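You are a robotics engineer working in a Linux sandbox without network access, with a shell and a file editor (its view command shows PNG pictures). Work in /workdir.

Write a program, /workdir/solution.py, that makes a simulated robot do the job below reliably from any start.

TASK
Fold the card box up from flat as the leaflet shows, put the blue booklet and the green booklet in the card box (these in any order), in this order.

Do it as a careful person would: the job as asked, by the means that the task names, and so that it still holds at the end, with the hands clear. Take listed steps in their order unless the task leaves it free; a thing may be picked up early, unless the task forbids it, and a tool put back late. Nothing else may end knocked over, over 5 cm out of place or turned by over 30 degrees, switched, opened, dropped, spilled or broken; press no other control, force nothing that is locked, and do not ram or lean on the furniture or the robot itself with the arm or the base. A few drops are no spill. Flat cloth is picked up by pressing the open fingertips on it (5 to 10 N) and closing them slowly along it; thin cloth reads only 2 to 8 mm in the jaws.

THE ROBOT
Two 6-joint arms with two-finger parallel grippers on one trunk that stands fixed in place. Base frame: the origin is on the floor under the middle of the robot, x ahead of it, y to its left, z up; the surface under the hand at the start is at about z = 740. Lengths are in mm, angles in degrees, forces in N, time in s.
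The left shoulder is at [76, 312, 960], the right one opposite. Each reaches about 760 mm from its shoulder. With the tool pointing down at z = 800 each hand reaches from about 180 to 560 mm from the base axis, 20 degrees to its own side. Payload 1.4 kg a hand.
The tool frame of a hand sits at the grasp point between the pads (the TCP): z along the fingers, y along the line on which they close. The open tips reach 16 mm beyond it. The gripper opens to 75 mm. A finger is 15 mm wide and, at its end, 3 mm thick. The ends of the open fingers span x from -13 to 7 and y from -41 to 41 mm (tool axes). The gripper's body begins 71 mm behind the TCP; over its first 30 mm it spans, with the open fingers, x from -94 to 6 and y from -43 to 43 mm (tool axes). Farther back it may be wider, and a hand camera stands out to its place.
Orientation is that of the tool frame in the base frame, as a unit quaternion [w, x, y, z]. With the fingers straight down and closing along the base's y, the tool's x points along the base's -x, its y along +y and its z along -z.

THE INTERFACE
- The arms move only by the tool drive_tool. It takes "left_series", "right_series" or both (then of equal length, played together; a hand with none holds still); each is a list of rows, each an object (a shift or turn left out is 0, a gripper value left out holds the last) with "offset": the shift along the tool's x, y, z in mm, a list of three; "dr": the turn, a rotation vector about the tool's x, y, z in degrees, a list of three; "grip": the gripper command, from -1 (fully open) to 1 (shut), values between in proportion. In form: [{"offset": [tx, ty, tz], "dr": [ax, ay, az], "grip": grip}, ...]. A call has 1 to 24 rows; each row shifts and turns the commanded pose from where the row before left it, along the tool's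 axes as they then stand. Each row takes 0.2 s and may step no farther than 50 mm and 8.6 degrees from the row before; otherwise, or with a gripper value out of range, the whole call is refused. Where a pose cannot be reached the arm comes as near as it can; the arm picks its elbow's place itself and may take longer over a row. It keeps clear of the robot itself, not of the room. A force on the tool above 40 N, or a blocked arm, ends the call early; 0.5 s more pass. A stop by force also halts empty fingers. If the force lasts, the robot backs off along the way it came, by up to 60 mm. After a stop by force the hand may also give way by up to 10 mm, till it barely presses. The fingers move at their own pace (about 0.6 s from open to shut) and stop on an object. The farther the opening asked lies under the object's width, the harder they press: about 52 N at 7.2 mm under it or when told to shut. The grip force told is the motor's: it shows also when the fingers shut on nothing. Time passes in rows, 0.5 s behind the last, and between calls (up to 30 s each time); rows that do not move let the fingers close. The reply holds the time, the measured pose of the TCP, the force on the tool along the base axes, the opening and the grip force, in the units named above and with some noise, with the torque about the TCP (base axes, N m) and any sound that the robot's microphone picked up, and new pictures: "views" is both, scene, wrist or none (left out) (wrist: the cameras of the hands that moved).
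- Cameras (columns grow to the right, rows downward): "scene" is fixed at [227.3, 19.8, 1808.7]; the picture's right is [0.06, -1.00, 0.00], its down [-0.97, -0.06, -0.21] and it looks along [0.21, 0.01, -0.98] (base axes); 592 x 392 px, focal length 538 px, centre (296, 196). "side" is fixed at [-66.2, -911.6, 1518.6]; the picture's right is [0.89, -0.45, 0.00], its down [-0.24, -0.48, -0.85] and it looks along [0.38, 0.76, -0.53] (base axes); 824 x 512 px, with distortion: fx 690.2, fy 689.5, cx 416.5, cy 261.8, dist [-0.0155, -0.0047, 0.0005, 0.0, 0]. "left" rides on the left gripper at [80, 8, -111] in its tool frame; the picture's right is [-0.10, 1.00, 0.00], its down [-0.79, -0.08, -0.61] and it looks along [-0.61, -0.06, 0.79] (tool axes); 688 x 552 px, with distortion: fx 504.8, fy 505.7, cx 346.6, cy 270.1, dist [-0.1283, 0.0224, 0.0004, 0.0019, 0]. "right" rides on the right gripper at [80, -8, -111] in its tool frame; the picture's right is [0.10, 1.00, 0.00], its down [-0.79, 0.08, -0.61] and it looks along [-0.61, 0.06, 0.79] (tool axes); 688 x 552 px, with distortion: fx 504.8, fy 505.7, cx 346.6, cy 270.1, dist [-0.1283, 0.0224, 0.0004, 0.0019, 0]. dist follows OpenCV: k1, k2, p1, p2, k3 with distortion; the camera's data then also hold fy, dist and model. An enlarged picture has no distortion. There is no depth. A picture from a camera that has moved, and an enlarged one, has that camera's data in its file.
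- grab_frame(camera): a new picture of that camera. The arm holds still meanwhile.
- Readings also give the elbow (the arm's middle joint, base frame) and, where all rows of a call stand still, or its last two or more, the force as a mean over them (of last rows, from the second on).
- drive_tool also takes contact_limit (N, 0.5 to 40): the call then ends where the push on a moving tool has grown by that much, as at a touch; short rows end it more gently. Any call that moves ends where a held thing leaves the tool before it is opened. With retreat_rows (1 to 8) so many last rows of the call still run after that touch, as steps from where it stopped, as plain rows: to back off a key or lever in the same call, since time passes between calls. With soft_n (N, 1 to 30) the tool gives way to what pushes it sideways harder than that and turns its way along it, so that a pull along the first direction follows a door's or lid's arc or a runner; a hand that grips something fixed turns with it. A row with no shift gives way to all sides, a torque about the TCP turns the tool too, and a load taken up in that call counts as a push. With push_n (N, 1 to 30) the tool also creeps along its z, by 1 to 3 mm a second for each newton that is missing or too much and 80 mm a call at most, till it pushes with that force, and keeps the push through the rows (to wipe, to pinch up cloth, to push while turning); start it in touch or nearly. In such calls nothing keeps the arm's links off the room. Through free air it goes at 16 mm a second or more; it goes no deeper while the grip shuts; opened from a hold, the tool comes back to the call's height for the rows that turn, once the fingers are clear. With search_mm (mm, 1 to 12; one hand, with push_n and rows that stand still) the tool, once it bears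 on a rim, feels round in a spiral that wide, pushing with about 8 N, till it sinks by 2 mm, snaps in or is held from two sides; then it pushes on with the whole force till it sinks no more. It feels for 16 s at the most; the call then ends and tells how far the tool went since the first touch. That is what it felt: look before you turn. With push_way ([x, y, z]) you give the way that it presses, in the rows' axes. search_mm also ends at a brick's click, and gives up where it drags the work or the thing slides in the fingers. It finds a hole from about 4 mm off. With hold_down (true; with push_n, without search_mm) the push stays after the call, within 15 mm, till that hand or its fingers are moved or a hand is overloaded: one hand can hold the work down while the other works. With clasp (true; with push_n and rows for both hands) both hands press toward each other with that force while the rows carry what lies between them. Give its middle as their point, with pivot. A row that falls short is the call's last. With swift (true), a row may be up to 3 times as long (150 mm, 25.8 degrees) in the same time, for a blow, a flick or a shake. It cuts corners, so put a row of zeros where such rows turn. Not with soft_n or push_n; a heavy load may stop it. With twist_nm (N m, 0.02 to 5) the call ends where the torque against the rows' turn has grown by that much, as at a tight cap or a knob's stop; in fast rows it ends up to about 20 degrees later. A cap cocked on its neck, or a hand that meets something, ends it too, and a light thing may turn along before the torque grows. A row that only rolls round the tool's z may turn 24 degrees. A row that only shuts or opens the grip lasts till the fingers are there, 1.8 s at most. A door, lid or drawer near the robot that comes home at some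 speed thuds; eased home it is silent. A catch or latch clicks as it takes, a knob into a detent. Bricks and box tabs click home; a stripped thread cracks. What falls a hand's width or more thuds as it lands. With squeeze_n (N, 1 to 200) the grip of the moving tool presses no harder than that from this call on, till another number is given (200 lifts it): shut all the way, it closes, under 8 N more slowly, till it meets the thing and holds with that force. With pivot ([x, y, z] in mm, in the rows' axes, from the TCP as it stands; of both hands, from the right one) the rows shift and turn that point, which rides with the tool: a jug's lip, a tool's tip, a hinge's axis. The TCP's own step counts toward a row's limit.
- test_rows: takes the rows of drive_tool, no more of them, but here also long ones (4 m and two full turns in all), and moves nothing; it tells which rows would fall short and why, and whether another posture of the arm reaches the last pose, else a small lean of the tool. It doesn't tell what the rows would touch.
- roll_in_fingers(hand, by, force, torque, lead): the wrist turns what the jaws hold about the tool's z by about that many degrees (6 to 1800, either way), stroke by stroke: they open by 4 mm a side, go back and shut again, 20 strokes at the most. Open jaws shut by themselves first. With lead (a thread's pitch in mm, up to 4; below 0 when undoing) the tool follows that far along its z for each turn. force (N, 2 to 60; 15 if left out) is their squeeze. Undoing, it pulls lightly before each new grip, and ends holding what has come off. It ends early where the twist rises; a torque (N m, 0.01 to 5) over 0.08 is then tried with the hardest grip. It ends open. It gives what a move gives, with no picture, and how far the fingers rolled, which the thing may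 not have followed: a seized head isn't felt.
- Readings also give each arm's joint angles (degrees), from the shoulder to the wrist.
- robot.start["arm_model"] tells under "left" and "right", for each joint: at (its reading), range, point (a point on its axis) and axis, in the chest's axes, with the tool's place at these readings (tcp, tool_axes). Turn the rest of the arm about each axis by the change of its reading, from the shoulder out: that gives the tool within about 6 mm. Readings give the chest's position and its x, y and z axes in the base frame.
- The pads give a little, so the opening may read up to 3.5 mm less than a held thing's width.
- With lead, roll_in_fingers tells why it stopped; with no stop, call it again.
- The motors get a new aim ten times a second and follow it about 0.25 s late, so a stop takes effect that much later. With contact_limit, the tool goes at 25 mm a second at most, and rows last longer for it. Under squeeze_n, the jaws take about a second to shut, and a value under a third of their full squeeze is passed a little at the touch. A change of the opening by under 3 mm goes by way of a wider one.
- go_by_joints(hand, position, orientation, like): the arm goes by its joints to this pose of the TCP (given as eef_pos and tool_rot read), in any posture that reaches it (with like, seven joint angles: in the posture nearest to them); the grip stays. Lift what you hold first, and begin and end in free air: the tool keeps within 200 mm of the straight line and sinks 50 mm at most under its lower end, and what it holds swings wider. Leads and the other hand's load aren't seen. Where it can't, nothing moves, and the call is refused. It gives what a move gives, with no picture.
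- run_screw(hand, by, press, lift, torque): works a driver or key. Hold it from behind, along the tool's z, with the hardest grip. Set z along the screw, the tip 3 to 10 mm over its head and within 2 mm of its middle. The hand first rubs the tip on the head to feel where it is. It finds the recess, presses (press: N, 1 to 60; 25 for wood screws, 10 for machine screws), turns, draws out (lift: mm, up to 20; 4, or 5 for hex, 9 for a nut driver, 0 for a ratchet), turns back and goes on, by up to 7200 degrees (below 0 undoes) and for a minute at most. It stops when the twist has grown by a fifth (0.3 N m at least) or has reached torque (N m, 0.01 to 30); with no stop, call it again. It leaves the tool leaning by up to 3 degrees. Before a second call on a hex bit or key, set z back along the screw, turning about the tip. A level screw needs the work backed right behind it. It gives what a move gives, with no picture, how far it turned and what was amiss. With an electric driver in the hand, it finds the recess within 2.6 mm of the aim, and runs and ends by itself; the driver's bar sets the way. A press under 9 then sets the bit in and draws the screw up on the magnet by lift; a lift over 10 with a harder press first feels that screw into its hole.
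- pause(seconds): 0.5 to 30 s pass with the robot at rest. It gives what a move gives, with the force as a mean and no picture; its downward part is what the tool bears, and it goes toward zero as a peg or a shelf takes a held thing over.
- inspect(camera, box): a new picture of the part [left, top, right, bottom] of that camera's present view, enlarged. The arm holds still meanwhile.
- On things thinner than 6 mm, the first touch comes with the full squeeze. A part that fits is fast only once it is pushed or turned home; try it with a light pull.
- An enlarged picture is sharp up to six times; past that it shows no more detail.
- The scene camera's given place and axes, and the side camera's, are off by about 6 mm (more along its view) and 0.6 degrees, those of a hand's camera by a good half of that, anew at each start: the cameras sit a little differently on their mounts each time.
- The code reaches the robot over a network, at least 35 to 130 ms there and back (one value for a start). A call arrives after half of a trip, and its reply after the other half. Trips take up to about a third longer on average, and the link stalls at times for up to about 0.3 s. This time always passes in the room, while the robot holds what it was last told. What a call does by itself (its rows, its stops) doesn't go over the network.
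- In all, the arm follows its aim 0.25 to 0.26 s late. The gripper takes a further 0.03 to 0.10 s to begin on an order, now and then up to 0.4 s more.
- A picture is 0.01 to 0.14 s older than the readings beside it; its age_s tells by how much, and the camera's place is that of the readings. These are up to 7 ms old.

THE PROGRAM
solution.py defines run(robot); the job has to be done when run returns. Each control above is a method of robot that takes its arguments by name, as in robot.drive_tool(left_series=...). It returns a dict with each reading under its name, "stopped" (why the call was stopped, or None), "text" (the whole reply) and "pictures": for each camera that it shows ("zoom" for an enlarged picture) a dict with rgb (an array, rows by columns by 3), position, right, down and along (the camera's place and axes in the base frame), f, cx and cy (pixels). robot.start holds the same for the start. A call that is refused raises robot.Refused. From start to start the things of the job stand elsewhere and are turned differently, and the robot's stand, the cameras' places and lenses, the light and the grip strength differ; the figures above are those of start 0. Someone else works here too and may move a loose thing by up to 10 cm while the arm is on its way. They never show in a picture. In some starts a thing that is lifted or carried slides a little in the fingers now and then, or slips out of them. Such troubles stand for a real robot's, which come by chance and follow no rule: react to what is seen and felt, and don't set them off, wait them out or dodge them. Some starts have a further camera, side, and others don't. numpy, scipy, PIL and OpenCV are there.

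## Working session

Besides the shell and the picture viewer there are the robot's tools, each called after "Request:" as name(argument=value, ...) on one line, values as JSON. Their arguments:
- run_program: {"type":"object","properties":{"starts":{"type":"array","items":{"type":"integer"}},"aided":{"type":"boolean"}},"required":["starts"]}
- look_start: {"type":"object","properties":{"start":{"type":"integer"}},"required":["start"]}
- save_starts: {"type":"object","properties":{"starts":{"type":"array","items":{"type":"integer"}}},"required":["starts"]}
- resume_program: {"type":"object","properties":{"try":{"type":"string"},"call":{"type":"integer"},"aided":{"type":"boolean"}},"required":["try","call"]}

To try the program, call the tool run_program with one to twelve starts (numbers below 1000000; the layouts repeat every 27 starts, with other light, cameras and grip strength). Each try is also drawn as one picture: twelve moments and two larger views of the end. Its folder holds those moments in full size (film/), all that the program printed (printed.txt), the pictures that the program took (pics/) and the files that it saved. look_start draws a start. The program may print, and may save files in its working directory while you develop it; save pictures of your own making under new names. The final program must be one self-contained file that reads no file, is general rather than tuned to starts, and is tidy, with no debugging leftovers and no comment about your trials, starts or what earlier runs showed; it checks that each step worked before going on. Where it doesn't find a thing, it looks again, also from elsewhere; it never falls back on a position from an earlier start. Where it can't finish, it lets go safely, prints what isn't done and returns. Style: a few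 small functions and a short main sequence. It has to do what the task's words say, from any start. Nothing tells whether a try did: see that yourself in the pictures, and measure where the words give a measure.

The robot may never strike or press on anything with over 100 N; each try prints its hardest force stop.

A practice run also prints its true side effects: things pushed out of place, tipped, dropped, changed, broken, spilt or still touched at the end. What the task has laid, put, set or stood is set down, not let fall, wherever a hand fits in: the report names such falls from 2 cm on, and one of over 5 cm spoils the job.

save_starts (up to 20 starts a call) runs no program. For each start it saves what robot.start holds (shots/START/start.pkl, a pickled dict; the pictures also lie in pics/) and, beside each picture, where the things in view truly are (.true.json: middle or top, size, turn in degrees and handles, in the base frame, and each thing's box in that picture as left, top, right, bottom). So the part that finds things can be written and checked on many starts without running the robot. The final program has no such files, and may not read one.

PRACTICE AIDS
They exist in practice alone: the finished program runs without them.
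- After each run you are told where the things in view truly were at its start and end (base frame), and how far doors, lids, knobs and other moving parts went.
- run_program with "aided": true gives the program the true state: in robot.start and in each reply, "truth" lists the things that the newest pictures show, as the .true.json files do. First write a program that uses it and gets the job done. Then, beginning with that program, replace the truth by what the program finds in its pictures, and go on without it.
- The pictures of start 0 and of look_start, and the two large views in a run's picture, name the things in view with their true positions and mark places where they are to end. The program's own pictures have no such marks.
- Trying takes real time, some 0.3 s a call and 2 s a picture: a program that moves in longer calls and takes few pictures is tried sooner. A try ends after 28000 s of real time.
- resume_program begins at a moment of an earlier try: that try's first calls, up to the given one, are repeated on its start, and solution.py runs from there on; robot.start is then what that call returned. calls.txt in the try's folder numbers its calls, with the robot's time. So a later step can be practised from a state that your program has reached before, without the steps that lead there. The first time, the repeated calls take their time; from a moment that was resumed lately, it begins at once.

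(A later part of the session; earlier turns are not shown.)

```bash
cd /workdir; ls
```

```text
ana1.py
ana2.py
ana3.py
ana4.py
dry.py
e1.py
e10.py
e11.py
e12.py
e13.py
e14.py
e15.py
e16.py
e17.py
e18.py
e19.py
e2.py
e20.py
e21.py
e22.py
e23.py
e24.py
e25.py
e26.py
e27.py
e28.py
e29.py
e3.py
e30.py
e31.py
e32.py
e33.py
e34.py
e35.py
e36.py
e37.py
e38.py
e39.py
e4.py
e5.py
e6.py
e7.py
e8.py
e9.py
fit0.py
geo.py
idk.py
kin.py
last.sh
lib0.py
p1.py
p2.py
pics
rect.py
res.py
runs
sheet.py
shots
solution.py
st.py
start0
state.py
t1.py
view
```

```bash
cd /workdir; cat p1.py; cat p2.py
```

```text
"""Fold the card tray up from flat, then lay the blue and the green booklet in it.

Lengths are in mm, angles in degrees, forces in N. Places on the box are given in its own frame:
the origin lies on the work board under the middle of the base, x points to the back wall and y to
the left end.
"""
import cv2
import numpy as np
from scipy.ndimage import map_coordinates
from scipy.optimize import least_squares
from scipy.spatial.transform import Rotation

SIDE = {'left': 1, 'right': -1}
WALL = {'front': -1, 'back': 1}
BOARD_Z = 752.0                      # top of the work board
MID = 1.4                            # half the card's thickness
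WALL_X, WALL_HEIGHT = 61.5, 48.2     # hinge and height of the long walls
EAR_Y, END_Y = 90.0, 93.2            # hinges of the ears and of the end walls
BOOKLET = np.array([86.0, 56.0, 22.0])
TIP = np.array([5.0, 0.0, 16.0])     # end of the shut fingers, in tool axes


class Failed(Exception):
    """A step did not work."""


def turn(*vector):
    """The rotation matrix of a rotation vector."""
    return cv2.Rodrigues(np.radians(np.array(vector, float)))[0]


def rotvec(matrix):
    return np.degrees(cv2.Rodrigues(matrix)[0].ravel())


def cos_sin(angle):
    return np.cos(np.radians(angle)), np.sin(np.radians(angle))


def read_pose(reply, hand):
    w, x, y, z = reply[hand + '_tool_rot']
    return np.array(reply[hand + '_eef_pos']), Rotation.from_quat([x, y, z, w]).as_matrix()


class Arm:
    """Kinematics of one arm, with the errors of its readings and the give of its joints."""

    STIFFNESS = np.array([80, 80, 80, 10, 10, 10.0])  # N m / rad
    ERROR_SPREAD = np.array([2, 2, 2, 3, 3, 3, 12, 12, 3, 3, 3, 3, 0.4, 0.4, 0.4])

    def __init__(self, start, hand):
        model, chest = start['arm_model'][hand], np.array(start['chest position'])
        used = [i for i, axis in enumerate(model['axis']) if any(axis)]
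        self.axes = [np.array(model['axis'][i]) / np.linalg.norm(model['axis'][i]) for i in used]
        self.points = np.array(model['point'])[used] + chest
        self.at = np.array(model['at'])[used]
        self.limits = np.array(model['range'])[used].T + [[1.5], [-1.5]]
        self.limits[0, 2] += 8
        self.tcp = np.array(model['tcp']) + chest
        self.tool = Rotation.from_matrix(np.array(model['tool_axes']).T).as_matrix()
        self.error = np.zeros(15)  # joint offsets, shift of the base, shift and turn of the camera

    def forward(self, joints, tip=(0, 0, 0)):
        """Place of a point of the tool, the tool's axes and that point's Jacobian."""
        rot, shift, axes, points = np.eye(3), np.zeros(3), [], []
        for axis, point, angle in zip(self.axes, self.points, joints - self.at):
            axes.append(rot @ axis)
            points.append(rot @ point + shift)
            step = turn(*axis * angle)
            shift, rot = rot @ (point - step @ point) + shift, rot @ step
        place = rot @ (self.tcp + self.tool @ tip) + shift
        return place, rot @ self.tool, np.c_[np.cross(axes, place - points) / 1e3, axes].T

    def inverse(self, place, rot, tip=(0, 0, 0), slack=0):
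        """Joints for a pose. At a joint's limit (moved by slack) the place counts, not the turn."""
        joints, weight = np.array([25, 40, 95, 40, 80, 0.0]), np.array([1, 1, 1, 0.04, 0.04, 0.04])
        low, high = self.limits + slack
        for _ in range(40):
            now, axes, jacobian = self.forward(joints, tip)
            miss = np.r_[(place - now) / 1e3, np.radians(rotvec(rot @ axes.T))] * weight
            free = np.ones(6)
            for _ in range(2):
                a = jacobian * weight[:, None] * free
                step = np.degrees(np.linalg.solve(a.T @ a + 1e-5 * np.eye(6), a.T @ miss))
                free = free * ~((joints <= low) & (step < 0) | (joints >= high) & (step > 0))
            if abs(step).max() < 0.005:
                break
            joints = np.clip(joints + step / max(1, abs(step).max() / 20), low, high)
        return joints

    def joints_of(self, pose):
        return self.inverse(*pose, slack=np.array([[-10], [10]]))

    def true_pose(self, joints, error=None):
        error = self.error if error is None else error
        place, rot, _ = self.forward(joints + error[:6])
        return place + error[6:9], rot

    def command(self, place, rot, tip, force):
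        """The pose to ask for, so that the tip truly comes to the place and pushes with the force."""
        offset = self.error[:6]
        for _ in range(2):
            joints = self.inverse(place - self.error[6:9], rot, tip, offset)
            give = np.degrees(self.forward(joints, tip)[2][:3].T @ force / self.STIFFNESS)
            offset = self.error[:6] - give
        return self.forward(np.clip(joints - offset, *self.limits))[:2]


# ---------------------------------------------------------------------------------- the box's shape

def panel_outlines():
    """The outline of each panel of the flat blank, with the hinges that carry it, outermost first."""
    def mirrored(half):
        return half + [(-x, y) for x, y in half[::-1]]

    panels = [(mirrored([(WALL_X, -END_Y), (WALL_X, END_Y)]), [])]
    for wall, sx in WALL.items():
        long_hinge = (wall, 0, sx * WALL_X)
        edge = sx * (WALL_X + WALL_HEIGHT)
        panels.append(([(sx * WALL_X, -EAR_Y), (edge, -EAR_Y), (edge, EAR_Y), (sx * WALL_X, EAR_Y)], [long_hinge]))
        for end, sy in SIDE.items():
            ear = np.array([(63.5, 90), (107.2, 90), (105.5, 122), (92, 147), (69.3, 147), (63.5, 141)])
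            panels.append((ear * [sx, sy], [(f'{end} {wall} ear', 1, sy * EAR_Y), long_hinge]))
    for end, sy in SIDE.items():
        hinges = []
        for name, half in (('outer', [(63, END_Y), (63, 141.2)]), ('top', [(59, 141.2), (59, 148.1)]),
                           ('inner', [(59, 148.1), (56, 194), (45, 194), (43, 197.3), (23, 197.3), (21, 194)])):
            hinges = [(f'{end} {name}', 1, sy * half[0][1])] + hinges
            panels.append((np.array(mirrored(half)) * [1, sy], hinges))
    return [(np.array(outline, float), hinges) for outline, hinges in panels]


PANELS = panel_outlines()


def bend(points, axis, at, angle):
    """Turn points upwards about the crease that lies at this coordinate of the flat blank."""
    c, s = cos_sin(angle * np.sign(at))
    along, up, out = points[:, axis] - at, points[:, 2] - MID, points.copy()
    out[:, axis], out[:, 2] = at + along * c - up * s, MID + along * s + up * c
    return out


def box_frame(box):
    return np.array([box['x'], box['y'], BOARD_Z + box.get('z', 0)]), turn(0, 0, box['yaw'])


def folded(box, panel, points):
    """Where points of a flat panel are in the room. A box is a dict of its place and hinge angles."""
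    for name, axis, at in PANELS[panel][1]:
        points = bend(points, axis, at, box.get(name, 0))
    origin, axes = box_frame(box)
    return bend(points, 0, WALL_X, -box.get('tilt', 0)) @ axes.T + origin


def edge_samples(outline):
    """Points about 4 mm apart on both faces of a panel's edge, each followed by one a step further."""
    samples = []
    for a, b in zip(outline, np.roll(outline, -1, 0)):
        length = np.linalg.norm(b - a)
        for s in np.linspace(2, length - 2, int(length / 4.5)):
            samples += [[*(a + (b - a) * t / length), z] for z in (0, 2 * MID) for t in (s, s + 1)]
    return np.array(samples)


SAMPLES = [edge_samples(outline) for outline, _ in PANELS]


# ------------------------------------------------------------------------------------------ seeing

class View:
    """A picture with its camera. A hand's camera is placed by its arm's errors."""

    def __init__(self, picture, arm=None, pose=None):
        self.picture, self.arm = picture, arm
        self.place = np.array(picture['position'], float)
        self.axes = np.array([picture['right'], picture['down'], picture['along']]).T
        if arm:
            self.joints = arm.joints_of(pose)
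            self.mount = pose[1].T @ (self.place - pose[0]), pose[1].T @ self.axes
            self.set_error(arm.error)
        self.rgb = cv2.GaussianBlur(picture['rgb'].astype(np.float32), (0, 0), 1.0)
        self.light = self.rgb.sum(2) + 10
        self.warmth = self.rgb[..., 0] - self.rgb[..., 2]
        self.tint = self.warmth / self.light
        self.card = (self.tint > 0.08) & (self.light > 130)
        self.board = (self.tint < 0.03) & (self.light > 70)

    def set_error(self, error):
        place, rot = self.arm.true_pose(self.joints, error)
        self.place = place + rot @ (self.mount[0] + error[9:12])
        self.axes = rot @ turn(*error[12:]) @ self.mount[1]

    def project(self, points):
        p, q = self.picture, (points - self.place) @ self.axes
        x, y = np.moveaxis(q[..., :2] / np.maximum(q[..., 2:], 1), -1, 0)
        k1, k2, p1, p2, k3 = p.get('dist', np.zeros(5))
        r = np.minimum(x * x + y * y, 1.5)
        gain = 1 + k1 * r + k2 * r ** 2 + k3 * r ** 3
        x, y = x * gain + 2 * p1 * x * y + p2 * (r + 2 * x * x), y * gain + p1 * (r + 2 * y * y) + 2 * p2 * x * y
        return np.stack([p['f'] * x + p['cx'], p.get('fy', p['f']) * y + p['cy']], -1)

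    def pixels_per_mm(self, box):
        return self.picture['f'] / np.linalg.norm(self.place - box_frame(box)[0])


def sample(image, pixels, order=1):
    return map_coordinates(image.astype(np.float32), [pixels[..., 1], pixels[..., 0]], order=order)


class Silhouette:
    """The points of the box that lie on its outline in a view, and the edges that they match."""

    def __init__(self, view, box, margin=0):
        self.view = view
        mask = np.zeros([2 * (n + 2 * margin) for n in view.tint.shape], np.uint8)
        pairs = [view.project(folded(box, i, points)).reshape(-1, 2, 2) for i, points in enumerate(SAMPLES)]
        for i, (outline, _) in enumerate(PANELS):
            for z in (0, MID, 2 * MID):
                corners = np.c_[outline, np.full(len(outline), z)]
                ring = np.linspace(corners, np.roll(corners, -1, 0), 8, axis=1).reshape(-1, 3)
                pixels = np.clip(view.project(folded(box, i, ring)) + margin, -5000, 5000)
                cv2.fillPoly(mask, [np.round(pixels * 16).astype(np.int32)], 1, shift=3)
        mask = cv2.morphologyEx(mask, cv2.MORPH_CLOSE, np.ones((5, 5), np.uint8))
        self.panel = np.concatenate([np.full(len(p), i) for i, p in enumerate(pairs)])
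        self.flat = np.concatenate([points[::2] for points in SAMPLES])
        self.pixel, further = np.concatenate(pairs).transpose(1, 0, 2)
        normal = (further - self.pixel)[:, ::-1] * [1, -1]
        normal /= np.linalg.norm(normal, axis=1)[:, None] + 1e-9
        covered = [sample(mask, 2 * (self.pixel + margin + normal * d), 0) for d in (-2.5, -1, 1, 2.5)]
        outward = covered[0] + covered[1] - covered[2] - covered[3]
        self.normal, self.edge = normal * np.sign(outward)[:, None], self.pixel
        self.keep(abs(outward) == 2)

    def keep(self, chosen):
        for name in ('panel', 'flat', 'pixel', 'normal', 'edge'):
            setattr(self, name, getattr(self, name)[chosen])

    def best_shift(self, reach, step):
        """The shift in the picture that puts most points between card and board, and their number."""
        grid = np.arange(-reach, reach + 1, step)
        shifts = np.stack(np.meshgrid(grid, grid), -1).reshape(-1, 1, 2)
        some = slice(None, None, max(1, len(self.pixel) // 150))
        pixel, across = self.pixel[some] + shifts, 1.3 * step * self.normal[some]
        score = (sample(self.view.card, pixel - across, 0) * sample(self.view.board, pixel + across, 0)).sum(1)
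        best = score.argmax()
        return shifts[best, 0], score[best] * some.step

    def match(self, reach, shift=0):
        """Pair each point with the sharpest step from card to board nearby; drop those without."""
        steps = np.arange(-reach - 3, reach + 3.1, 0.5)
        line = (self.pixel + shift)[:, None] + self.normal[:, None] * steps[:, None]
        tint, warmth, light = (sample(image, line) for image in (self.view.tint, self.view.warmth, self.view.light))
        inner, outer = slice(0, -12), slice(12, None)
        good = (tint[:, inner] - tint[:, outer] > 0.11) & (tint[:, inner] > 0.06) & (tint[:, outer] < 0.05)
        good &= (light[:, inner] > 110) & (light[:, outer] > 50)
        slope = (warmth[:, 4:-8] - warmth[:, 8:-4]) * good
        peak = np.clip(slope - 0.7 * slope.max(1, keepdims=True), 0, None)
        peak *= abs(np.arange(slope.shape[1]) - slope.argmax(1)[:, None]) <= 4
        offset = peak @ steps[6:-6] / (peak.sum(1) + 1e-9)
        self.edge = self.pixel + shift + self.normal * offset[:, None]
        self.keep(slope.max(1) > 3)
        return self

    def misses(self, box):
        points = np.zeros((len(self.flat), 3))
        for i in set(self.panel):
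            points[self.panel == i] = folded(box, i, self.flat[self.panel == i])
        return ((self.view.project(points) - self.edge) * self.normal).sum(1)


def fit_box(view, box, spread, reach):
    """Fit the box's values named in spread to a view. Also gives the number of points that agree."""
    names, scale = list(spread), np.array(list(spread.values()), float)
    first, values = np.array([box.get(n, 0) for n in names], float), np.zeros(len(names))
    state = lambda v: {**box, **dict(zip(names, first + v * scale))}
    reach, step = reach * view.pixels_per_mm(box), max(2, round(2.5 * view.pixels_per_mm(box)))
    shift, _ = Silhouette(view, box, int(reach)).best_shift(reach, step)
    for width in (4 * step, 3 * step, 2 * step, step + 2, 3):
        outline = Silhouette(view, state(values), int(np.abs(shift).max())).match(width, shift)
        if len(outline.edge) < 20:
            return box, 0
        noise, shift = max(1.5, width / 3), 0
        values = robust_fit(lambda v: outline.misses(state(v)) / noise, values)
    return state(values), int((abs(outline.misses(state(values))) < 1.5).sum())


def robust_fit(misses, values):
    """Least squares that tolerates stray misses; the values are expected to be about 0 +- 1."""
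    weight = 1
    for _ in range(3):
        values = least_squares(lambda v: np.r_[misses(v) * weight, v], values, method='lm', max_nfev=60).x
        weight = 1 / np.sqrt(1 + (2 * misses(values)) ** 2)
    return values


def fit_arm(arm, views, box):
    """Find the arm's errors from its views of the flat blank; the last view is the new one."""
    def misses(values):
        for view in views:
            view.set_error(values * arm.ERROR_SPREAD)
        return np.concatenate([outline.misses(box) for outline in outlines]) / noise

    views[-1].set_error(arm.error)
    shift, _ = Silhouette(views[-1], box, 130).best_shift(130 if len(views) == 1 else 60, 6)
    for width in (24, 16, 10, 6, 3):
        outlines = [Silhouette(view, box).match(min(width, 6)) for view in views[:-1]]
        outlines.append(Silhouette(views[-1], box, int(np.abs(shift).max())).match(width, shift))
        noise, shift = max(2, width / 3), 0
        values = robust_fit(misses, arm.error / arm.ERROR_SPREAD)
        arm.error = values * arm.ERROR_SPREAD
        misses(values)
    return [int((abs(outline.misses(box)) < 2).sum()) for outline in outlines]
```

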